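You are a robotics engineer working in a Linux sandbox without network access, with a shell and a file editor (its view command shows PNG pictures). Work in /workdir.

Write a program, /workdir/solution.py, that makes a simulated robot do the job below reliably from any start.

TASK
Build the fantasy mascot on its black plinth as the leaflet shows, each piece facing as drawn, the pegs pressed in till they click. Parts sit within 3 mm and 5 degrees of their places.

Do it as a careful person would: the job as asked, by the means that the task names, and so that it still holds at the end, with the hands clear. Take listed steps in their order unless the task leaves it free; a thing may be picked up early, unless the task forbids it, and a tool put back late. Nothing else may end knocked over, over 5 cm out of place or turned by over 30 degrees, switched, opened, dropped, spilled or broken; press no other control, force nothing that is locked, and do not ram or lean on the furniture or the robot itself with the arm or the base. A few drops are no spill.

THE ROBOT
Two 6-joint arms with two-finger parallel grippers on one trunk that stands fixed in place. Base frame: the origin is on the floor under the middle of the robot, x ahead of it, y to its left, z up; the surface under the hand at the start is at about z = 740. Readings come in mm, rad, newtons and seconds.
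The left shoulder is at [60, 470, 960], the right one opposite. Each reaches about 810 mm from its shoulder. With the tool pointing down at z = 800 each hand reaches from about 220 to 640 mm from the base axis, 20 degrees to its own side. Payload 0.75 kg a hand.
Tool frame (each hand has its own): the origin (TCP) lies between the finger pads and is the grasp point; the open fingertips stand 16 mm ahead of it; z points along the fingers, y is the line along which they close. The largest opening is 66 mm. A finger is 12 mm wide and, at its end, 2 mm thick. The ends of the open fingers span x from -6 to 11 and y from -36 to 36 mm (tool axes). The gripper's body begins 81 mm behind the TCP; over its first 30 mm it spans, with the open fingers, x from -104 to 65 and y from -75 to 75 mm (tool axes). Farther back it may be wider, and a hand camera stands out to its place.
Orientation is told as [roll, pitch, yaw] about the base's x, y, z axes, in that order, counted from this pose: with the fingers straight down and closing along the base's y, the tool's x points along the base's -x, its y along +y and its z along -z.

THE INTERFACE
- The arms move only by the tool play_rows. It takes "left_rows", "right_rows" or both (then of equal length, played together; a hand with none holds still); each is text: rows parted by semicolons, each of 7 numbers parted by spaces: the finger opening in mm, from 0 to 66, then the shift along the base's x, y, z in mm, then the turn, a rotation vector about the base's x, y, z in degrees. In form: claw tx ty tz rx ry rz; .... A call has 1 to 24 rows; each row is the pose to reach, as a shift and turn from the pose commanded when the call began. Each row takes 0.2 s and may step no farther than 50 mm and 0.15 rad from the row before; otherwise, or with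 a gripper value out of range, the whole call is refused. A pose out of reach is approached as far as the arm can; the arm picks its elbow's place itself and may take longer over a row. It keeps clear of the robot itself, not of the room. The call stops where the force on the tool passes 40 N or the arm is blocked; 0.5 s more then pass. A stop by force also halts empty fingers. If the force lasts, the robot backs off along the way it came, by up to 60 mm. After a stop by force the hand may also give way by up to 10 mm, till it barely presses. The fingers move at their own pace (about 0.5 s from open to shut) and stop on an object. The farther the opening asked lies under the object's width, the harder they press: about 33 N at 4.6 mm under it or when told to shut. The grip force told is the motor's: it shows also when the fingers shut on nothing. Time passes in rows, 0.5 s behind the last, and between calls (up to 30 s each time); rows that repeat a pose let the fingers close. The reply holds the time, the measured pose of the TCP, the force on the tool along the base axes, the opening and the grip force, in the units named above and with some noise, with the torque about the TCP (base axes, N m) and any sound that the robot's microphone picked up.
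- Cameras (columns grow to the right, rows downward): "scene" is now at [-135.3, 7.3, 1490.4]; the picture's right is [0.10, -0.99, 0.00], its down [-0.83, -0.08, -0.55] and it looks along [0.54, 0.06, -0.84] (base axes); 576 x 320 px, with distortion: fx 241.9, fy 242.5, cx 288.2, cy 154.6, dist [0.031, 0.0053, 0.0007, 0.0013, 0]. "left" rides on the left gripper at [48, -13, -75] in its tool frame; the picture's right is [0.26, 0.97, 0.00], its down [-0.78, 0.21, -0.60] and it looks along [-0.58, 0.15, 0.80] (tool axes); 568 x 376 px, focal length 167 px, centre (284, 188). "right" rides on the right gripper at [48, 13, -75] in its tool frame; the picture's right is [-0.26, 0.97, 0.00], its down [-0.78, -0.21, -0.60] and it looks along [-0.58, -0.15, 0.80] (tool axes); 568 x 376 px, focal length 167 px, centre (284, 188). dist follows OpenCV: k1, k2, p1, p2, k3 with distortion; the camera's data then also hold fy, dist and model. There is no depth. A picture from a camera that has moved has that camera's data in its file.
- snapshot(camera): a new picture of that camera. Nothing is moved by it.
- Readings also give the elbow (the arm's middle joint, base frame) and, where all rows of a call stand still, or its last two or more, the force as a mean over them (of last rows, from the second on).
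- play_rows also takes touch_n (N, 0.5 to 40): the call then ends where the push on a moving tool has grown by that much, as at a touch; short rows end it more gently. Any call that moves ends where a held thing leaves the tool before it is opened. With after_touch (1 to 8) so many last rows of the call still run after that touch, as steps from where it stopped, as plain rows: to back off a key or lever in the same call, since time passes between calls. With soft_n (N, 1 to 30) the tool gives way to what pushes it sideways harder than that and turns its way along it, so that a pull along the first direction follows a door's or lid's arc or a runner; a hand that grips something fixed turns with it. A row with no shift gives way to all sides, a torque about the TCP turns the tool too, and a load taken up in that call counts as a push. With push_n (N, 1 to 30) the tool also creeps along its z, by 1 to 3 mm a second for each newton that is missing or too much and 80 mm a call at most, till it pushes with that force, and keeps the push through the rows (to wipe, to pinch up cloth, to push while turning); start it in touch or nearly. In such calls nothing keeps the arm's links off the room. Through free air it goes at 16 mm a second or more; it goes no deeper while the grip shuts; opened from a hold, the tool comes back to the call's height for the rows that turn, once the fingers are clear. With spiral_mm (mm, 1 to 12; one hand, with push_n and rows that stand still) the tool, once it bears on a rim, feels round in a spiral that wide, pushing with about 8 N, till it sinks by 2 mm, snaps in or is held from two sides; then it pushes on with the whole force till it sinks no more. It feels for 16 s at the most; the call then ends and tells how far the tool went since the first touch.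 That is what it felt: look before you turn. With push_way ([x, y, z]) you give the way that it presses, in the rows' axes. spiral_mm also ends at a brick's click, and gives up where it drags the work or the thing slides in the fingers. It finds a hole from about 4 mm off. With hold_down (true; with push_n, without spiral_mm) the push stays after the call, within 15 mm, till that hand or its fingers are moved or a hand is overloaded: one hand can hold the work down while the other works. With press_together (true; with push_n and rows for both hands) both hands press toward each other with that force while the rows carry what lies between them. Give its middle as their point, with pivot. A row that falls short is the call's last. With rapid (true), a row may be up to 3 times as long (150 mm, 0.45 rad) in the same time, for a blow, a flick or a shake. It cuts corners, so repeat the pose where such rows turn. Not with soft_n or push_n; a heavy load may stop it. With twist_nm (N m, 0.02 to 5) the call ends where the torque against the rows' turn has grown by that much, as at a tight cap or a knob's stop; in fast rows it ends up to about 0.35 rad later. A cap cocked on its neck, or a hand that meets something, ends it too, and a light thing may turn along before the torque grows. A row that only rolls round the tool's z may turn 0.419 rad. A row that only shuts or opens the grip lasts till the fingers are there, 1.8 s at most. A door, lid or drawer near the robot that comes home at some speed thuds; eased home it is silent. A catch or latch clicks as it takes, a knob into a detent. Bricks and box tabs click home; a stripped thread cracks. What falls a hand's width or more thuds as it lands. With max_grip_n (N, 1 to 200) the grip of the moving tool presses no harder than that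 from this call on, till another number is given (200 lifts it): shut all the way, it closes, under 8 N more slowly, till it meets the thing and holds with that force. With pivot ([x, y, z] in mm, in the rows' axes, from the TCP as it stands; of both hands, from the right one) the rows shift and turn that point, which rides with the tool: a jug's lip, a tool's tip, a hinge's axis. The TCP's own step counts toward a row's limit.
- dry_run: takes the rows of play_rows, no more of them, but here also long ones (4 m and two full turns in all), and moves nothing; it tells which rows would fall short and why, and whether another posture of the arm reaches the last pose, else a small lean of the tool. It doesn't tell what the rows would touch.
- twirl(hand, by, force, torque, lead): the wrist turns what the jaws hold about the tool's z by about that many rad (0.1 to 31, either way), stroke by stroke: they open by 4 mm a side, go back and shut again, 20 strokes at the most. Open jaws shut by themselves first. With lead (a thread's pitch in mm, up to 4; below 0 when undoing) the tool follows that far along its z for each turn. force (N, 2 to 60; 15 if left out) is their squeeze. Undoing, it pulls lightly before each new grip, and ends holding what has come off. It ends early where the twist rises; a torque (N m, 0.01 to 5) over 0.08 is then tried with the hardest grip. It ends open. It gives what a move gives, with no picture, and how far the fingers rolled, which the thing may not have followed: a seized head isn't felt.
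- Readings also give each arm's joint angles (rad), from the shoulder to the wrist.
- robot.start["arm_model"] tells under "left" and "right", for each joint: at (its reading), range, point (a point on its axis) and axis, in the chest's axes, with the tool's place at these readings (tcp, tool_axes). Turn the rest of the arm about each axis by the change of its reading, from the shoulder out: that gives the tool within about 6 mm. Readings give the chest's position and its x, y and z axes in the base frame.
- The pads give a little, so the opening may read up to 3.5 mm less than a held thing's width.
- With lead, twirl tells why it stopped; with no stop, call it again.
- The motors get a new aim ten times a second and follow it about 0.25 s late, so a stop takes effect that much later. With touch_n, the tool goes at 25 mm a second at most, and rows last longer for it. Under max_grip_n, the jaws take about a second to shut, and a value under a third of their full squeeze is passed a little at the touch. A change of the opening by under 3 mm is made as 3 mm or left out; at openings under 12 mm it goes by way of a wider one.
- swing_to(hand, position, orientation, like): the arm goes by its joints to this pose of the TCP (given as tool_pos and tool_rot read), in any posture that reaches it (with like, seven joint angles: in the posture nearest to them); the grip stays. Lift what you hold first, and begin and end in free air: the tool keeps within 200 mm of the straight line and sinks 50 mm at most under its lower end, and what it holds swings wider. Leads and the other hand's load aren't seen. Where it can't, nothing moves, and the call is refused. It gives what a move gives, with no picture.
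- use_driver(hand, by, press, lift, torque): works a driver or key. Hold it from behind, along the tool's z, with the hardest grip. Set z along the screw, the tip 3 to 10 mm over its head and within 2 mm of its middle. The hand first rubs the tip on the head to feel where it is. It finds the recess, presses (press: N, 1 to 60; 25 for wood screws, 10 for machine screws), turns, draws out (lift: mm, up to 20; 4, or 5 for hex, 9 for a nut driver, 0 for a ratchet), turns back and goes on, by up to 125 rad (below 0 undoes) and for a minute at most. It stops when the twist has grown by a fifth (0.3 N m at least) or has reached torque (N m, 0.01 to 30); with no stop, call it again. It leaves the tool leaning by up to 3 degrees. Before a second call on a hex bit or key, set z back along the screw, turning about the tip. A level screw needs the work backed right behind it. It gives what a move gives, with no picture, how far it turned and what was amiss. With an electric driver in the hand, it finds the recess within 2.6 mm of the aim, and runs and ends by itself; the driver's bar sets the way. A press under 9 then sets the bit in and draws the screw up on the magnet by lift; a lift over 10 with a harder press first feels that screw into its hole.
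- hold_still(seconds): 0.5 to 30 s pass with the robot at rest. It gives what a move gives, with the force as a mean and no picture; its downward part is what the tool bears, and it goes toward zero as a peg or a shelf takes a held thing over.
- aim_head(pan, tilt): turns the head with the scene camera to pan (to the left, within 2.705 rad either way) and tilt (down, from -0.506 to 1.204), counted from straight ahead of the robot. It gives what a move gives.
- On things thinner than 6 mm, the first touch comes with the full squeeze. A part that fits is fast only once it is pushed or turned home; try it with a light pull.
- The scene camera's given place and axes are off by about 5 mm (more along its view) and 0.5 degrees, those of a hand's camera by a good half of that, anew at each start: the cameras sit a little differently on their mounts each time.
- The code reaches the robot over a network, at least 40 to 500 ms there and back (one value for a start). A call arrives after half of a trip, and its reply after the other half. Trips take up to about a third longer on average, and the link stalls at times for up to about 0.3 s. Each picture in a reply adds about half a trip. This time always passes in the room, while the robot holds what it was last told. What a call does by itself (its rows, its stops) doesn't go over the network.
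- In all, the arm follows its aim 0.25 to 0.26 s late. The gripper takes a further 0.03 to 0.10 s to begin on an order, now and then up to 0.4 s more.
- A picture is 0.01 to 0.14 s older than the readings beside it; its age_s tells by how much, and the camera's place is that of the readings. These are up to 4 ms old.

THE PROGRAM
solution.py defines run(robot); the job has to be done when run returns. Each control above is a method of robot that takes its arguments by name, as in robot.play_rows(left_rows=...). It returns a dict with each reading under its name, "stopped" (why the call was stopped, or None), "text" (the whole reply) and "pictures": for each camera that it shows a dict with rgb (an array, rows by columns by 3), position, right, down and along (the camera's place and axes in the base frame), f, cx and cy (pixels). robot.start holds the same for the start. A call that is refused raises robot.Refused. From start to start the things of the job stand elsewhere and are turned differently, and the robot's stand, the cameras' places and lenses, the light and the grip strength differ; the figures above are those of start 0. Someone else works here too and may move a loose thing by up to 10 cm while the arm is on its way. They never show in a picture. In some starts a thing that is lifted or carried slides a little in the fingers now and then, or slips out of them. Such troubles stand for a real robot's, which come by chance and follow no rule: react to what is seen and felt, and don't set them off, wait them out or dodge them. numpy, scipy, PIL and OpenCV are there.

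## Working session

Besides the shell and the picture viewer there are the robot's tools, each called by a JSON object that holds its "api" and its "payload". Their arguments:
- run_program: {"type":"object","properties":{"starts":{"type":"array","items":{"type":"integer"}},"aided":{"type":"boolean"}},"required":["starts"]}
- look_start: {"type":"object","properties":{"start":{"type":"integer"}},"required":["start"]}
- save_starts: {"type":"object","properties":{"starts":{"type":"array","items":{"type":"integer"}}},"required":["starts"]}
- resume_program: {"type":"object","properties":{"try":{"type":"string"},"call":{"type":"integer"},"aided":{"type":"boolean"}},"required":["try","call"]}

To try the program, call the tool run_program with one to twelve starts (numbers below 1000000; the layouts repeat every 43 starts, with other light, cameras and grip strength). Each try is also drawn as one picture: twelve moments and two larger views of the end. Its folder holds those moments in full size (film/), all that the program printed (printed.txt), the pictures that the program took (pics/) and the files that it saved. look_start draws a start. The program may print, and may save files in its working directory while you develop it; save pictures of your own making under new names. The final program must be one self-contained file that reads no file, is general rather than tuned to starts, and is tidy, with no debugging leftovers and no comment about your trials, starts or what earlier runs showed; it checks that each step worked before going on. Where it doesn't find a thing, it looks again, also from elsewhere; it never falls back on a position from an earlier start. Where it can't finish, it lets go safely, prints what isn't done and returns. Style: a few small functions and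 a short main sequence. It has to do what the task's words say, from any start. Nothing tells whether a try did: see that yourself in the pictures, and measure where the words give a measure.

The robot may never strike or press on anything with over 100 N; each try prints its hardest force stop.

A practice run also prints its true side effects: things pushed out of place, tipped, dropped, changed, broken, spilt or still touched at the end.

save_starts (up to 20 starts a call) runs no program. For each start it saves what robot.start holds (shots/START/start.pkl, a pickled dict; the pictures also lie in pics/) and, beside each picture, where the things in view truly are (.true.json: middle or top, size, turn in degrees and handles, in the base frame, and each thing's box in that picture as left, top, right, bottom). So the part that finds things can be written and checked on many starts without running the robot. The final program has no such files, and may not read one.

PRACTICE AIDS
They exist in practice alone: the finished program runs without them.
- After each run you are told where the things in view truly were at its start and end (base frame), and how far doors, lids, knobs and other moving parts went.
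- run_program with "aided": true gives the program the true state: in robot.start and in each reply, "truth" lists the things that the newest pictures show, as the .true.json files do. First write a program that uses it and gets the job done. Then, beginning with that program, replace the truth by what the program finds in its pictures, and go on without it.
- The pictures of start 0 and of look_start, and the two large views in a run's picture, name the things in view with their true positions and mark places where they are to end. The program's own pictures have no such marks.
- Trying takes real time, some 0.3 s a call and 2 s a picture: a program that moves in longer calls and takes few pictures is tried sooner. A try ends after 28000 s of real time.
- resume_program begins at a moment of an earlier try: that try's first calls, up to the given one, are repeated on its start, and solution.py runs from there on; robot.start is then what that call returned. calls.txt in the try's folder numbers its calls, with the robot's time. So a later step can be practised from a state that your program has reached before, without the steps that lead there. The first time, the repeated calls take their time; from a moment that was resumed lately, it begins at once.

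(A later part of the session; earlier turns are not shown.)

```bash
cd /workdir && wc -l src/*.py && cat src/a_geo.py src/b_parts.py src/c_model.py
```

```text
    87 src/a_geo.py
   116 src/b_parts.py
   137 src/c_model.py
   112 src/d_compare.py
    60 src/e_kin.py
    85 src/f_arm.py
    77 src/g_world.py
   157 src/h_view.py
   158 src/i_find.py
   241 src/k_move.py
    70 src/l_survey.py
   252 src/m_search.py
    88 src/n_grasp.py
   126 src/o_plan.py
   158 src/p_hands.py
   184 src/q_seat.py
  2108 total
"""Builds the fantasy mascot on its plinth.

Every piece has a painted 3D model that is fitted to the pictures of the hand cameras. A piece is
picked up, handed over where the first grasp does not suit its seat, steered over its hole while
the other hand watches, pressed home and checked. Lengths are in mm, poses are 4x4 matrices.
"""
from collections import namedtuple
from contextlib import suppress
from functools import lru_cache
from itertools import product

import cv2
import numpy as np
from scipy.interpolate import CubicSpline
from scipy.linalg import block_diag
from scipy.optimize import least_squares
from scipy.sparse import csc_matrix
from scipy.spatial import ConvexHull, cKDTree
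from scipy.spatial.distance import cdist
from scipy.spatial.transform import Rotation

# ---------------------------------------------------------------- geometry

UP = np.array([0., 0., 1.])
DOWN = np.diag([-1., 1., -1.])


def turn(vector):
    return Rotation.from_rotvec(vector).as_matrix()


def turn_of(R):
    return Rotation.from_matrix(R).as_rotvec()


def pose(R=np.eye(3), p=(0, 0, 0)):
    R, p = np.asarray(R), np.asarray(p)
    T = np.zeros(np.broadcast_shapes(R.shape[:-2], p.shape[:-1]) + (4, 4))
    T[..., :3, :3], T[..., :3, 3], T[..., 3, 3] = R, p, 1
    return T


def shift(x=0., y=0., z=0.):
    return pose(p=(x, y, z))


def inv(T):
    return np.linalg.inv(T)


def apply(T, points):
    points = np.asarray(points)
    place = T[..., None, :3, 3] if points.ndim > 1 else T[..., :3, 3]
    return points @ np.swapaxes(T[..., :3, :3], -1, -2) + place


def norm(v):
    return np.linalg.norm(v, axis=-1)


def unit(v):
    return v / (norm(v)[..., None] + 1e-12)


def step_pose(d):
    return pose(turn(d[..., 3:]), d[..., :3])


def step_of(T):
    return np.concatenate([T[..., :3, 3], turn_of(T[..., :3, :3])], -1)


def adjoint(T):
    R = T[:3, :3]
    return np.block([[R, np.cross(T[:3, 3], R.T).T], [np.zeros((3, 3)), R]])


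def weight(mm, rad):
    return np.diag([mm ** -2.] * 3 + [rad ** -2.] * 3)


def box(xs, ys, zs):
    return np.array([[x, y, z] for x in xs for y in ys for z in zs], float)


def planes_of(corners):
    return np.unique(ConvexHull(corners).equations.round(4), axis=0)
# ---------------------------------------------------------------- the kit

COLOUR = dict(purple=(90, 56, 148), pink=(210, 74, 137), yellow=(222, 181, 36), orange=(206, 103, 36),
    teal=(40, 136, 150), green=(70, 147, 73), red=(170, 40, 27), blue=(55, 85, 180), white=(220, 222, 222),
    black=(38, 30, 36), wood=(190, 165, 130), violet=(125, 80, 190), slate=(50, 48, 55), hole=(10, 9, 8))

# In a piece's frame the mascot faces -x and z is up. rings: middle (x, y, z) and half axes of the
# sections along the piece. pegs: x, y, z of root, z of tip, width. holes: x, y, side, width.
PARTS = {
    'front leg': dict(
        colours=('purple', 'pink', 'yellow'), bands=5, repeats=5, square=0.08,
        pegs=[(0, 0, 0, -12, 8), (0, 0, 58.6, 70, 8)],
        rings=[
            [-5.1, -5.1, -4.1, -1.5, 0, 0.4, 0.7, 0.9, 1, 0.8, 0.5, 0.1, 0, 0, 0, 0],
            [0] * 16,
            [0, 4.5, 8.1, 10.5, 13.9, 17.9, 22, 26.4, 30.3, 34.4, 38.4, 42.3, 46.3, 50.7, 54.7, 58.6],
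            [15, 14.6, 12.6, 9.2, 7.6, 7.7, 7.7, 7.9, 8.1, 8.6, 9.4, 10.4, 11.1, 11.5, 11.8, 12],
            [9, 8.8, 8.7, 7.8, 7.4, 7.5, 7.4, 7.4, 7.4, 7.6, 7.8, 8.2, 8.4, 8.7, 8.7, 9]]),
    'hind leg': dict(
        colours=('orange', 'teal', 'purple'), bands=5, repeats=7, square=0.08,
        pegs=[(0, 0, 0, -12, 8), (0, 0, 58.3, 70, 8)],
        rings=[
            [-6, -5.5, -3.7, 0, 4, 5.5, 6, 5.7, 4.3, 2.1, -0.1, -1.7, -2, -1.7, -1.1, 0],
            [0] * 16,
            [0, 5, 8.6, 10.5, 13, 16.7, 21, 25.9, 29.5, 33.2, 36.7, 40.8, 45.2, 50.1, 54.4, 58.3],
            [18, 17.1, 14.8, 11.7, 8.7, 8.3, 9.2, 10.9, 13, 15.6, 18.1, 19.8, 20.2, 20.1, 19.8, 19.1],
            [9.4, 9.4, 9.3, 8.7, 8.2, 8.1, 8.3, 8.6, 9, 9.4, 9.7, 10, 10, 10.1, 10, 10.2]]),
    'body': dict(
        colours=('teal', 'yellow', 'pink'), bands=11, repeats=14, square=0.10, floor=-28.6,
        caps=[(0, 'yellow'), (1, 'yellow'), (10, 'pink')],
        holes=[(-58, 0, 1, 8.6), (66, 0, 1, 8.6), (-20.4, 17, 1, 7.6), (-20.4, -17, 1, 7.6),
            (-30.5, 0, 1, 6.6), (-11.5, 0, 1, 6.6), (7.5, 0, 1, 6.6), (26.5, 0, 1, 6.6), (45.5, 0, 1, 6.6)],
        rings=[
            [-84.2, -80.4, -75, -67.9, -59.6, -51.2, -42.8, -34, -25.8, -17, -8.5, 0, 8.8, 17.4, 25.9, 34.3,
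                42.7, 51.5, 59.5, 67.6, 74.9, 80.9, 85.7],
            [0] * 23,
            [4.8, 3.7, 2.3, 0.4, -1.2, -2.2, -2.5, -2.1, -1.5, -0.8, -0.4, 0, 0.3, 0.5, 0.3, -0.4, -1.1, -1.4,
                -1.4, -1.3, -1, -0.3, 0.8],
            [8.4, 15.3, 20.4, 23.7, 25.7, 27.2, 27.9, 28.4, 28.8, 29, 28.8, 28.9, 28.9, 29, 28.8, 28.7, 28.3,
                27.6, 26, 23.5, 19.7, 13.9, 6.5],
            [6.2, 15.9, 23, 27.4, 30.2, 32.1, 33.1, 34.1, 34.9, 35.6, 36.3, 37, 37.6, 38, 38, 37.3, 36, 34.4,
                32.2, 28.9, 24.2, 17.7, 9.7]]),
    'spine': dict(
        colours=('yellow', 'blue', 'red'), bands=3, repeats=4, square=0.08,
        pegs=[(0, 0, 0, -14, 6)],
        rings=[
            [0, -0.9, -0.5, 0.4, 1.6, 2.7, 4.3, 6.2, 8.2],
            [0] * 9,
            [0, 3.6, 7.5, 11.7, 15.7, 19.6, 23.4, 27.1, 29.9],
            [6.6, 7.7, 7.7, 7.2, 6.5, 5.3, 3.9, 2.3, 1.2],
            [4.5, 4.4, 4.5, 4.3, 4.3, 3.7, 2.9, 2, 0.8]]),
    'tail': dict(
        colours=('pink', 'teal', 'yellow'), bands=6, repeats=5, square=0.08,
        pegs=[(0, 0, 0, -16, 8), (23.9, 0, 64.7, 76, 6)],
        rings=[
            [0, 1.8, 4.4, 7.7, 11.1, 14.3, 17.2, 20, 22.4, 23.7, 23.9, 23.9, 23.9],
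            [0] * 13,
            [0, 5.7, 10.9, 16.1, 20.8, 25.7, 30.9, 36.3, 41.6, 47.2, 53.2, 59.3, 64.7],
            [5.3, 7.6, 8.3, 8.7, 8.9, 9.1, 9.1, 8.8, 8.4, 8.2, 8.1, 8.1, 8],
            [5.1, 7.2, 8.1, 8.4, 8.8, 8.9, 8.9, 8.6, 8.2, 7.9, 8, 7.9, 8.2]]),
    'flame': dict(
        colours=('orange', 'yellow', 'red'), bands=4, repeats=5, square=0.08,
        rings=[
            [0, 0.1, 0.1, 1.2, 3.2, 5.7, 8.9, 12.5, 16.3],
            [0] * 9,
            [0, 6.5, 13.1, 19.7, 25.9, 31.8, 37.4, 43, 48],
            [9.1, 12.5, 13.9, 13, 10.9, 8.1, 5.1, 2.9, 1],
            [8, 7.7, 7.9, 7.6, 6.8, 5.8, 4.1, 2.5, 0.4]]),
    'neck': dict(
        colours=('yellow', 'purple', 'red'), bands=4, repeats=9, square=0.08,
        pegs=[(0, 0, 0, -16, 8), (-11.7, 0, 39.8, 52, 8)],
        rings=[
            [0, 0.4, 0.5, -0.2, -1.6, -3.1, -4.5, -5.7, -7.5, -9.1, -10.4, -11.3, -11.7],
            [0] * 13,
            [0, 1.9, 4.5, 7.3, 10.8, 14.4, 17.5, 20.2, 24.1, 27.6, 32, 36, 39.8],
            [6.7, 9.2, 12.2, 15, 17.2, 17.8, 15.7, 13.5, 12, 11.3, 11.1, 11, 11.2],
            [6.6, 10.1, 13.7, 16.9, 19.9, 20.8, 17.7, 14.5, 12.5, 11.2, 11, 11, 11]]),
    'head': dict(
        colours=('green', 'pink', 'yellow'), bands=7, repeats=11, square=0.10, floor=-18.8,
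        holes=[(5.5, 10, 1, 6.6), (5.5, -10, 1, 6.6), (29.3, 12, 1, 6.6), (29.3, -12, 1, 6.6)],
        spots=[(-6.4, 5.5, 6.3, 7.8, 'white'), (-5.8, 6.2, 4.1, 4.6, 'orange'), (-5.8, 6.2, 2, 2.2, 'black'),
            (-27, -9.5, 18, 1.6, 'red')],
        rings=[
            [-41.4, -36.9, -30.3, -23.7, -16.8, -10, -3.5, 3.4, 10.1, 17.6, 24.7, 31.6, 37.8, 42.1, 45.4],
            [0] * 15,
            [-7.6, -7.4, -7.2, -6.4, -4.8, -2.7, -1.4, -0.8, 0.2, 0.6, 0.5, 0.6, 0.4, 0, -0.1],
            [5, 11.1, 13.6, 15.1, 16.8, 19.9, 21.7, 22.9, 24.4, 25, 24.4, 23.5, 20.4, 13.8, 7.3],
            [5.3, 10.2, 12.9, 14.6, 15.9, 17.8, 20.2, 22.4, 23.6, 24, 23.7, 22.7, 19.9, 14.9, 8.8]]),
    'left horn': dict(
        colours=('red', 'white', 'yellow'), bands=6, repeats=3, square=0.00,
        pegs=[(0, 0, 0, -14, 6)],
        rings=[
            [0, -0.2, -0.1, -0.1, -0.3, -1.1, -2.6, -4.4, -6.6, -9.5, -12.8, -16.6, -20.4],
            [0, 0.1, -0.3, -1.3, -2.3, -3.8, -5.5, -7.2, -8.7, -10.1, -11.2, -11.8, -12.2],
            [0, 4.7, 9.6, 14.6, 19.1, 23.8, 28, 32.4, 36.3, 39.9, 43.4, 46.5, 48.9],
            [4.5, 5.9, 5.9, 5.6, 5.4, 5, 4.6, 4.1, 3.7, 3.1, 2.5, 1.7, 0.7],
            [4.2, 5.9, 5.8, 5.6, 5.3, 4.9, 4.6, 4.1, 3.6, 3, 2.4, 1.5, 0.9]]),
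    'left ear': dict(
        colours=('blue', 'yellow', 'pink'), bands=4, repeats=4, square=0.08,
        pegs=[(0, 0, 0, -14, 6)],
        rings=[
            [0, -0.9, 0, 1.7, 3.1, 4.8, 6.6, 8.1, 9.3],
            [0, -1.3, -3.4, -6.1, -8.7, -11.6, -14.4, -17.6, -20.6],
            [0, 5.4, 10.7, 15.8, 20.8, 25.7, 30.5, 35.1, 38.9],
            [2.1, 4.3, 4.3, 3.9, 3.7, 3.3, 2.6, 1.8, 1.1],
            [3.8, 6.4, 8.6, 10.8, 10.8, 9.3, 7.1, 4.5, 1]]),
    'left wing': dict(
        colours=('pink', 'yellow', 'purple'), bands=7, repeats=10, square=0.08,
        pegs=[(0, 0, 0, -16, 7)],
        rings=[
            [0, 0, 0.5, 2.1, 4.1, 6.7, 9.7, 13.2, 17.3, 22.1, 27.3, 32.8, 38.9, 45.8, 52],
            [0, -1.9, -3.9, -6.5, -9.3, -12.4, -15.4, -18.4, -21.2, -23.9, -26.4, -28.8, -31.1, -33, -35.1],
            [0, 8.3, 15.8, 23.1, 30.6, 38.6, 46.2, 53.6, 60.7, 67.6, 73.9, 79.8, 85.1, 89.9, 94.2],
            [4.9, 10.8, 16.1, 21.5, 25, 27.4, 29, 29.8, 28.8, 26, 22.1, 18.1, 13.3, 7.4, 2],
            [4.3, 4.5, 4.5, 4.5, 4.4, 4.4, 4.2, 4, 3.8, 3.5, 3.3, 3, 2.5, 1.9, 1.4]]),
}
# ---------------------------------------------------------------- models of the pieces


def paint(part, v, u):
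    """The folk pattern: rows of eyes and of triangles, parted by dots and lines."""
    band = np.floor(v * part['bands'])
    y, x = v * part['bands'] - band, u % 1 - .5
    eye = (part['bands'] - band) % 2 == 1
    ground, ring, triangle = part['colours']
    out = np.zeros(y.shape + (3,), np.float32) + COLOUR[ground]
    for k, colour in part.get('caps', ()):
        out[band == k] = COLOUR[colour]
    out[np.hypot((y - .16) / .05, (u * 3 % 1 - .5) / .25) < 1] = COLOUR['white']
    out[eye & (np.hypot((y - .572) / .217, x / .305) < 1)] = COLOUR[ring]
    out[eye & (np.hypot((y - .572) / .087, x / .135) < 1)] = COLOUR['black']
    out[(np.abs(y - .968) < .02) & (band < part['bands'] - 1)] = COLOUR['black']
    out[~eye & (np.abs(x) < .74 * (y - .452))] = COLOUR[triangle]
    return out


def skin(part, v, u):
    """Points of the lofted skin, v along it and u (in repeats of the pattern) round it."""
    rings = np.array(part['rings'], float)
    x, y, z, a, b = CubicSpline(np.linspace(0, 1, rings.shape[1]), rings, axis=1)(v)
    angle = 2 * np.pi * u / part['repeats']
    swell = 1 + part['square'] * np.sin(2 * angle) ** 2
    across, along = np.maximum(a, .05) * swell * np.cos(angle), np.maximum(b, .05) * swell * np.sin(angle)
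    if 'floor' in part:
        return np.stack(np.broadcast_arrays(x, y + across, np.maximum(z + along, part['floor'])), -1)
    return np.stack(np.broadcast_arrays(x + across, y + along, z), -1)


def facets(grid):
    """Middles and area normals of a grid's cells."""
    a, b, c, d = grid[:-1, :-1], grid[:-1, 1:], grid[1:, 1:], grid[1:, :-1]
    return ((a + b + c + d) / 4).reshape(-1, 3), np.cross(b - d, c - a).reshape(-1, 3) / 2


def spacing(part, step):
    v = np.linspace(0, 1, 100)
    grid = skin(part, v[:, None], np.linspace(0, part['repeats'], 25)[None])
    length = np.r_[0, np.cumsum(norm(np.diff(grid, axis=0)).max(1))]
    girth = norm(np.diff(grid, axis=1)).max() * 24
    rows = np.interp(np.linspace(0, length[-1], int(length[-1] / step) + 2), length, v)
    return rows, np.linspace(0, part['repeats'], int(girth / step) + 7)


def decorate(part, points, colours):
    """Paints the holes, and the head's eyes and mouth."""
    x, y, z = np.moveaxis(points, -1, 0)
    for hx, hy, side, width in part.get('holes', ()):
        inside = np.maximum(np.abs(x - hx), np.abs(y - hy)) < width / 2
        colours[inside & ((z - z.mean()) * side > 0)] = COLOUR['hole']
    for sx, sz, a, b, colour in part.get('spots', ()):
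        colours[np.hypot((x - sx) / a, (z - sz) / b) < 1] = COLOUR[colour]
    return colours


def peg_grid(x, y, z0, z1, width, step):
    n = int(8 / step) + 1
    a, one = np.linspace(-1, 1, n + 1)[:-1], np.ones(n)
    square = np.r_[np.c_[a, -one], np.c_[one, a], np.c_[-a, one], np.c_[-one, -a], [[-1, -1]]]
    way = np.sign(z1 - z0)
    z = np.r_[np.linspace(z0, z1 - 2 * way, 2 * n + 1), z1 - way, [z1] * (n // 2 + 2)]
    r = np.r_[[width / 2] * (2 * n + 1), width / 2 - .5, np.linspace(width / 2 - 1, 0, n // 2 + 2)]
    grid = np.dstack([r[:, None, None] * square + [x, y], z[:, None] + 0 * square[:, 0]])
    return grid[::int(way)]


def loft_cloud(part, step, v, u):
    fine_v, fine_u = (np.interp((np.arange(3 * len(a) - 3) + .5) / 3, np.arange(len(a)), a) for a in (v, u))
    colours = paint(part, *np.broadcast_arrays(fine_v[:, None], fine_u[None]))
    if 'holes' in part:
        colours = decorate(part, skin(part, fine_v[:, None], fine_u[None]), colours)
    colours = cv2.resize(colours, (len(u) - 1, len(v) - 1), interpolation=cv2.INTER_AREA)
    grid = skin(part, v[:, None], u[None])
    k = np.linspace(0, 1, len(u) // 7 + 2)[:, None, None]
    low, high = grid[0].mean(0), grid[-1].mean(0)
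    faces = [(grid, colours.reshape(-1, 3)), (low + k * (grid[0] - low), COLOUR[part['colours'][0]]),
             (high + k[::-1] * (grid[-1] - high), COLOUR[part['colours'][0]])]
    model = join_faces(faces)
    for x, y, root, tip, width in part.get('pegs', ()):
        bare = (np.abs(model[0] - [x, y, root]) > [width / 2, width / 2, 1]).any(1)
        peg = join_faces([(peg_grid(x, y, root, tip, width, step), COLOUR['wood'])])
        model = [np.r_[old[bare], new] for old, new in zip(model, peg)]
    return model


def join_faces(faces):
    cells = [facets(grid) for grid, _ in faces]
    colours = [np.broadcast_to(colour, cell[0].shape) for cell, (_, colour) in zip(cells, faces)]
    return [np.vstack(a).astype(np.float32) for a in (*zip(*cells), colours)]


def plinth_cloud(step):
    """The plinth's top with its ovals, holes and arrow."""
    nx, ny = int(210 / step), int(110 / step)
    x, y = np.meshgrid((np.arange(3 * nx) + .5) * 70 / nx - 105, (np.arange(3 * ny) + .5) * 110 / 3 / ny - 55)
    y = np.abs(y)
    colours = np.zeros(x.shape + (3,), np.float32) + COLOUR['slate']
    for oval, hole, colour in ((-48.4, -44, 'violet'), (37.7, 42, 'orange')):
        colours[np.hypot((x - oval) / 19, (y - 17) / 12.5) < 1] = COLOUR[colour]
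        colours[np.maximum(np.abs(x - hole), np.abs(y - 17)) < 4.6] = COLOUR['hole']
    colours[(x < -73) & (y < .65 * (x + 95))] = COLOUR['yellow']
    colours = cv2.resize(colours, (nx, ny), interpolation=cv2.INTER_AREA)
    x, y = np.meshgrid(np.linspace(-105, 105, nx + 1), np.linspace(-55, 55, ny + 1))
    points, normals, colours = join_faces([(np.dstack([x, y, 0 * x]), colours.reshape(-1, 3))])
    keep = (points[:, 0] > -101) & (points[:, 0] < 66) & (np.abs(points[:, 1]) < 39)
    return points[keep], normals[keep], colours[keep]


def part_of(kind):
    """The model of a kind of piece; a right one is the left one mirrored."""
    part = dict(PARTS[kind.replace('right', 'left')])
    if kind.startswith('right'):
        part['rings'] = np.array(part['rings']) * [[1], [-1], [1], [1], [1]]
    return part


@lru_cache(maxsize=60)
def cloud(kind, step):
    """Points, area normals and colours of a piece, about a step apart."""
    if kind == 'plinth':
        return plinth_cloud(step)
    part = part_of(kind)
    return loft_cloud(part, step, *spacing(part, step))


@lru_cache
def length_of(kind):
    return np.ptp(cloud(kind, 4.)[0], axis=0).max()


@lru_cache
def middle_of(kind):
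    points, normals, _ = cloud(kind, 4.)
    return np.average(points, 0, norm(normals)).astype(float)
```

```bash
cd /workdir && cat src/d_compare.py src/e_kin.py src/f_arm.py src/g_world.py
```

```text
# ---------------------------------------------------------------- comparing models with pictures


def blur(image, sigma):
    return cv2.GaussianBlur(image, (0, 0), sigma, borderType=cv2.BORDER_REPLICATE)


def grow(image, size):
    return cv2.dilate(image, np.ones((size, size)))


def shrink(image, size):
    return cv2.erode(image, np.ones((size, size)))


def splat(points, normals, f, centre, shape):
    """Sparse matrix that spreads the visible points over the pixels, and which points these are."""
    h, w = shape
    z = np.maximum(points[:, 2], 1)
    area = -np.einsum('ij,ij->i', points, normals) * f * f / z ** 3
    u, v = points[:, 0] / z * f + centre[0], points[:, 1] / z * f + centre[1]
    i = np.flatnonzero((area > 0) & (z > 10) & (u > 0) & (u < w - 1) & (v > 0) & (v < h - 1))
    pixel = (v[i] + .5).astype(int) * w + (u[i] + .5).astype(int)
    nearest = np.full(h * w, 1e9, np.float32)
    np.minimum.at(nearest, pixel, z[i])
    i = i[z[i] < nearest[pixel] + 1.5 + 3 * z[i] / f]
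    (a, u), (b, v) = np.modf(u[i]), np.modf(v[i])
    shares = np.stack([(1 - a) * (1 - b), a * (1 - b), (1 - a) * b, a * b], 1) * area[i, None]
    pixels = (v * w + u).astype(np.int32)[:, None] + np.array([0, 1, w, w + 1], np.int32)
    return csc_matrix((shares.ravel(), pixels.ravel(), np.arange(len(i) + 1) * 4), (h * w, len(i))), i


def render(model, points, normals, f, centre, shape):
    """Colours, cover and depth of a model."""
    spread, i = splat(points, normals, f, centre, shape)
    sums = (spread @ np.c_[model[2][i], np.ones(len(i), np.float32), points[i, 2]]).reshape(*shape, 5)
    sums = sums.astype(np.float32)
    cover = np.minimum(sums[..., 3], 1)
    cover[shrink((cover > .3).astype(np.uint8), 3) > 0] = 1
    colours = sums[..., :3] * (cover / (sums[..., 3] + 1e-6))[..., None]
    depth = np.maximum(blur(sums[..., 4], 1.5) / (blur(sums[..., 3], 1.5) + 1e-9), 10)
    return colours, cover, depth, (spread, i, sums[..., 3])


def backdrop(image, cover):
    """What lies behind a piece, carried in from the dull pixels round it."""
    top = image.max(2)
    trust = (grow(cover, 3) < .05) * (.01 + np.exp(-((top - image.min(2)) / (top + 10) / .35) ** 2))
    both = np.dstack([image * trust[..., None], trust]).astype(np.float32)
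    both = blur(both, 1.5) + .01 * blur(both, 4)
    return both[..., :3] / (both[..., 3:] + 1e-12)


def light(colours, seen, trust):
    """The model's colours in the shading and the colour cast of the picture."""
    shade = blur((seen * colours).sum(2) * trust, 3) / (blur((colours ** 2).sum(2) * trust, 3) + 1e-3)
    inside = trust > .5
    usual = max(np.median(shade[inside]), .25)
    lit = np.clip(shade, .4 * usual, 2 * usual)[..., None] * colours
    a, b = lit[inside], seen[inside]
    ridge = np.eye(3) * (a * a).sum() * .015
    return lit @ np.linalg.solve(a.T @ a + ridge, a.T @ b + ridge).astype(np.float32)


def pattern_match(expected, seen, inside):
    """Correlation of the fine pattern of two pictures within an area."""
    both = np.dstack([expected, seen, np.ones_like(inside)]) * inside[..., None]
    smooth = blur(both, 2.5)
    fine = (both - smooth * (inside / (smooth[..., 6] + 1e-3))[..., None]).reshape(-1, 7)
    a, b = fine[:, :3].ravel(), fine[:, 3:6].ravel()
    return a @ b / np.sqrt((a @ a) * (b @ b) + 1e-3)


def compare(view, front, model, T, scale, outline=True):
    """Normal equations for a step of the pose T (in the camera's frame), the misfit and the pixel count."""
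    R, place = T[:3, :3].astype(np.float32), T[:3, 3].astype(np.float32)
    points = model[0] @ R.T + place
    image = view.level(scale)
    front = front[scale // 2::scale, scale // 2::scale]
    f, centre = view.f / scale, view.centre / scale - .5
    uv = points[::7, :2] / np.maximum(points[::7, 2:], 10) * f + centre
    low = np.maximum(uv.min(0).astype(int) - 6, 0)
    high = np.minimum(uv.max(0).astype(int) + 7, image.shape[1::-1])
    if (high - low).min() < 10:
        return None
    window = np.s_[low[1]:high[1], low[0]:high[0]]
    image, front, centre = image[window], front[window], centre - low
    colours, cover, depth, extra = render(model, points, model[1] @ R.T, f, centre, front.shape)
    free = (front > depth - 1.5) & (outline | (shrink(cover, 5) > .99))
    free[:3] = free[-3:] = free[:, :3] = free[:, -3:] = False
    behind = backdrop(image, cover)
    colours, cover, image = blur(colours, .7), blur(cover, .7), blur(image, .7)
    if (cover * free > .5).sum() < 15:
        return None
    behind *= (1 - cover)[..., None]
    expected = light(colours, image - behind, cover * free) + behind
    level = blur(expected.mean(2), 2)[..., None] + 20
    residual = (image - expected) / level
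    y, x = np.nonzero((cover > .03) & free)
    error = blur((residual ** 2).sum(2) * free, 1)[y, x]
    usual = np.median(error) + 2e-3
    trust = .35 / np.sqrt(usual + error / 3)
    gx, gy = (cv2.Sobel(expected + image, -1, *d, ksize=1)[y, x] / 4 / level[y, x] for d in ((1, 0), (0, 1)))
    ray = np.c_[(x - centre[0]) / f, (y - centre[1]) / f, np.ones(len(x))]
    z = depth[y, x]
    slope = np.stack([gx, gy, -gx * ray[:, :1] - gy * ray[:, 1:2]], 2) * (f / z * trust)[:, None, None] @ R
    J = -np.concatenate([slope, np.cross(((ray * z[:, None] - place) @ R)[:, None], slope)], 2).reshape(-1, 6)
    r = (residual[y, x] * trust[:, None]).ravel()
    if getattr(view, 'hook', 0): return view.hook(locals())  # DEV
    inside = ((cover > .9) & free).astype(np.float32)
    view.old = np.sqrt(np.minimum(error, 1).mean())  # DEV
    return J.T @ J, J.T @ r, 1 - pattern_match(expected / level, image / level, inside), inside.sum()
# ---------------------------------------------------------------- the arms' kinematics

SIDES = {'left': 1, 'right': -1}
UPPER, FOREARM, HAND = np.array([59.55, 0, 300]), 300., 199.7
LOWEST = np.array([-2.9, -1.6, .42, -2.85, .28, -2.9])
HIGHEST = np.array([2.9, 1.18, 2.75, 2.85, 1.95, 2.9])


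def spin(axis, angle):
    angle = np.asarray(angle, float)
    i, j = (axis + 1) % 3, (axis + 2) % 3
    R = np.zeros(angle.shape + (3, 3))
    R[..., axis, axis] = 1
    R[..., i, i] = R[..., j, j] = np.cos(angle)
    R[..., j, i], R[..., i, j] = np.sin(angle), -np.sin(angle)
    return R


def chain(side, q):
    """The tool's pose, and a point and the axis of each joint."""
    q = np.moveaxis(q, -1, 0)
    waist = spin(2, -side * q[0])
    upper = waist @ spin(1, q[1])
    fore = upper @ spin(1, q[2])
    rolled = fore @ spin(2, -side * q[3])
    R = rolled @ spin(1, q[4]) @ spin(2, -side * q[5])
    shoulder = np.broadcast_to([60., 470. * side, 960.], R.shape[:-1])
    elbow = shoulder + upper @ UPPER
    wrist = elbow + FOREARM * fore[..., 2]
    axes = -side * waist[..., 2], waist[..., 1], waist[..., 1], -side * fore[..., 2], rolled[..., 1], -side * R[..., 2]
    return pose(R, wrist + HAND * R[..., 2]), np.stack([shoulder, shoulder, elbow] + [wrist] * 3, -2), np.stack(axes, -2)


def jacobian(side, q, point):
    """Shift of a point that rides with the tool, and the tool's turn, for each joint."""
    _, points, axes = chain(side, q)
    return np.vstack([np.cross(axes, point - points).T, axes.T])


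def joints_for(side, T):
    """Joint angles for tool poses, elbow up and wrist bent forward; NaN where out of reach."""
    x, y, z = np.moveaxis(T[..., :3, 3] - HAND * T[..., :3, 2] - [60, 470 * side, 960], -1, 0)
    upper, kink = norm(UPPER), np.arctan2(UPPER[0], UPPER[2])
    cosine = (x * x + y * y + z * z - upper ** 2 - FOREARM ** 2) / (2 * upper * FOREARM)
    bend = np.arccos(np.where(np.abs(cosine) < 1, cosine, np.nan))
    waist = np.arctan2(y, x)
    lean = np.arctan2(np.hypot(x, y), z) - np.arctan2(FOREARM * np.sin(bend), upper + FOREARM * np.cos(bend)) - kink
    M = np.swapaxes(spin(2, waist) @ spin(1, lean + bend + kink), -1, -2) @ T[..., :3, :3]
    return np.stack([-side * waist, lean, bend + kink, -side * np.arctan2(M[..., 1, 2], M[..., 0, 2]),
                     np.arccos(np.clip(M[..., 2, 2], -1, 1)), -side * np.arctan2(M[..., 2, 1], -M[..., 2, 0])], -1)


def slack(q):
    """How far joint angles lie inside their working range."""
    return np.nan_to_num(np.minimum(q - LOWEST, HIGHEST - q).min(-1), nan=-1)


def lens(side):
    """A hand camera's pose in the tool's frame."""
    return pose(spin(2, -side * .259) @ spin(1, -.640) @ spin(2, np.pi / 2), [48.5, -13 * side, -74.7])
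# ---------------------------------------------------------------- moving the arms


class Arm:
    """One arm. Readings and aims are the motors' angles; q, tool and camera are the calibrated ones."""

    def __init__(self, robot, name):
        self.robot, self.name, self.side = robot, name, SIDES[name]
        self.offset, self.mount, self.trim = np.zeros((3, 6))
        self.claw, self.other, self.clicks = 66., None, 0
        self.load, self.grip, self.grasp = None, None, None
        self.note(robot.start)
        self.aim = self.reading

    def note(self, reply):
        self.reading = np.delete(reply[self.name + '_joint angles'], 2)
        self.clicks += str(reply.get('heard')).count('snap')
        self.opening, self.force = reply[self.name + '_opening'], np.array(reply[self.name + '_ft_force'])
        R = Rotation.from_euler('xyz', reply[self.name + '_tool_rot']).as_matrix() @ DOWN
        self.note_pose(pose(R, reply[self.name + '_tool_pos']))

    def note_pose(self, T):
        """Takes the joint angles from the tool's pose, which is read more finely."""
        finer = joints_for(self.side, T)
        if np.abs(finer - self.reading).max() < .1:
            self.reading = finer
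        if self.load:
            self.load.T = self.tool @ self.grip

    @property
    def q(self):
        return self.reading + self.offset

    @property
    def tool(self):
        return chain(self.side, self.q)[0]

    @property
    def lens(self):
        return lens(self.side) @ step_pose(self.mount)

    def rows(self, aims):
        here, poses = chain(self.side, self.aim)[0], chain(self.side, aims)[0]
        turns = np.degrees(turn_of(poses[:, :3, :3] @ here[:3, :3].T))
        rows = np.c_[np.full(len(aims), self.claw), poses[:, :3, 3] - here[:3, 3], turns]
        return ';'.join(' '.join('%.3f' % value for value in row) for row in rows)

    def resync(self):
        """Commands the pose that the arm is in, so that its aim is known again."""
        T = chain(self.side, self.reading)[0]
        self.aim = self.reading
        self.note(self.robot.swing_to(hand=self.name, position=T[:3, 3].tolist(), like=np.insert(self.aim, 2, 0).tolist(),
                                      orientation=Rotation.from_matrix(T[:3, :3] @ DOWN).as_euler('xyz').tolist()))


def row_steps(side, way, pace=1.):
    """Aims along a way in joint space, one for each row."""
    fine = np.vstack([np.linspace(a, b, 40, endpoint=False) for a, b in zip(way, way[1:])] + [way[-1]])
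    T = chain(side, fine)[0]
    cost = np.max([norm(np.diff(T[:, :3, 3], axis=0)) / 45, np.abs(np.diff(fine, axis=0)).max(1) / .3,
                   norm(turn_of(T[1:, :3, :3] @ np.swapaxes(T[:-1, :3, :3], 1, 2))) / .135], 0)
    cost = np.r_[0, np.cumsum(cost / pace + 1e-9)]
    marks = np.linspace(0, cost[-1], int(cost[-1]) + 2)[1:]
    return np.stack([np.interp(marks, cost, column) for column in fine.T], 1)


def cut_short(reply):
    return reply['stopped'] or 'out of reach' in reply['text']


def play(aims, rest=1, **options):
    """Plays a list of aims for each given arm and returns the last reply."""
    count = max(len(a) for a in aims.values()) + rest
    aims = {arm: np.array(a)[np.minimum(np.arange(count), len(a) - 1)] for arm, a in aims.items()}
    first = next(iter(aims))
    for i in range(0, count, 24):
        rows = {arm.name + '_rows': arm.rows(a[i:i + 24]) for arm, a in aims.items()}
        reply = first.robot.play_rows(**rows, **options)
        for arm in (first, first.other):
            arm.note(reply)
        for arm, a in aims.items():
            arm.aim = a[i:i + 24][-1]
        if cut_short(reply):
            break
    return reply
# ---------------------------------------------------------------- what is where

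TABLE, DECK = 740., 762.
# Sections of a finger: z, x from, x to, y from, y to (y counts from half the opening).
FINGER = np.array([[16, -2, 10, 0, 2], [0, -4.5, 12, 1, 8.5], [-38, -16, 20, 6, 22], [-47, -20, 23, 7, 25.5],
                   [-57, -22, 25, 7.5, 25.5], [-62, -20, 20, 8, 30], [-75, -20, 20, 8, 30]])
FINGER_Z = np.array([15, 12.5, 9.5, 6, 2, -3, -9, -16, -24, -33, -43, -53, -66])
# The rest of a hand as balls: x, y, z, radius.
PALM = np.array([[0, y, -92, 26] for y in range(-57, 58, 19)] + [[46, y, -90, 22] for y in (-13, 13)]
                + [[-35, 0, -115, 26], [-55, 0, -112, 26], [0, 0, -130, 38], [0, 0, -165, 38], [0, 0, -200, 38]]
                + [[x, y, z, 19] for x in (-68, -88) for y in (-9, 9) for z in (-97, -117)], float)


def finger_section(z):
    return [np.interp(-z, -FINGER[:, 0], column) for column in FINGER.T[1:]]


def finger_balls():
    x0, x1, y0, y1 = finger_section(FINGER_Z)
    r = (y1 - y0) / 2
    return np.vstack([np.c_[x0 + r + (x1 - x0 - 2 * r) * k, y0 + r, FINGER_Z, r] for k in np.linspace(0, 1, 3)])


def hand_balls(opening):
    """Balls that fill a hand, in the tool's frame, for one opening or many."""
    fingers = finger_balls() + np.multiply.outer(opening, [[0, .5, 0, 0]])
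    return np.concatenate([fingers, fingers * [1, -1, 1, 1], np.broadcast_to(PALM, np.shape(opening) + PALM.shape)], -2)


def hand_solids(opening):
    """Corners of the convex blocks that a hand hides things behind."""
    levels = (17, 11, 5, -2, -12, -24, -38, -47, -57, -75)
    sections = []
    for z in levels:
        x0, x1, y0, y1 = finger_section(z)
        rim = (17 - z) / 25
        sections.append(box((x0 - rim, x1 + rim), np.array([y0 - rim / 2, y1 + rim]) + opening / 2, [z]))
    slices = [np.vstack(pair) * [1, side, 1] for pair in zip(sections, sections[1:]) for side in (1, -1)]
    return slices + [box((-22, 22), (-77, 77), (-72, -112)), box((-106, -20), (-28, 28), (-80, -135)),
                     box((-35, 35), (-35, 35), (-112, -220)), box((22, 67), (-30, 30), (-72, -110))]


class Thing:
    def __init__(self, kind, T):
        self.kind, self.T, self.seated = kind, T, False

    def points(self, step=2.):
        return apply(self.T, cloud(self.kind, step)[0])

    @property
    def middle(self):
        points = self.points(4.)
        return (points.min(0) + points.max(0)) / 2


class World:
    """The arms, the pieces with the plinth first, and the outlines of the racks and of the leaflet."""

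    def __init__(self, robot):
        self.robot = robot
        left, right = self.arms = [Arm(robot, name) for name in SIDES]
        left.other, right.other = right, left
        self.things, self.racks, self.leaflet, self.clutter = [], [], None, np.zeros((0, 3))
        self.greys = {name: [] for name in ('scene', *SIDES)}

    @property
    def plinth(self):
        return self.things[0]

    def decks(self):
        """Corners of the tops of the plinth and of the racks."""
        return self.racks + [apply(thing.T, [[-105, -55, 0], [105, -55, 0], [105, 55, 0], [-105, 55, 0]])
                             for thing in self.things[:1]]

    def blocks(self):
        """The plinth and the racks as the planes round them."""
        return [planes_of(np.r_[top, top - 100 * UP]) for top in self.decks()]
```

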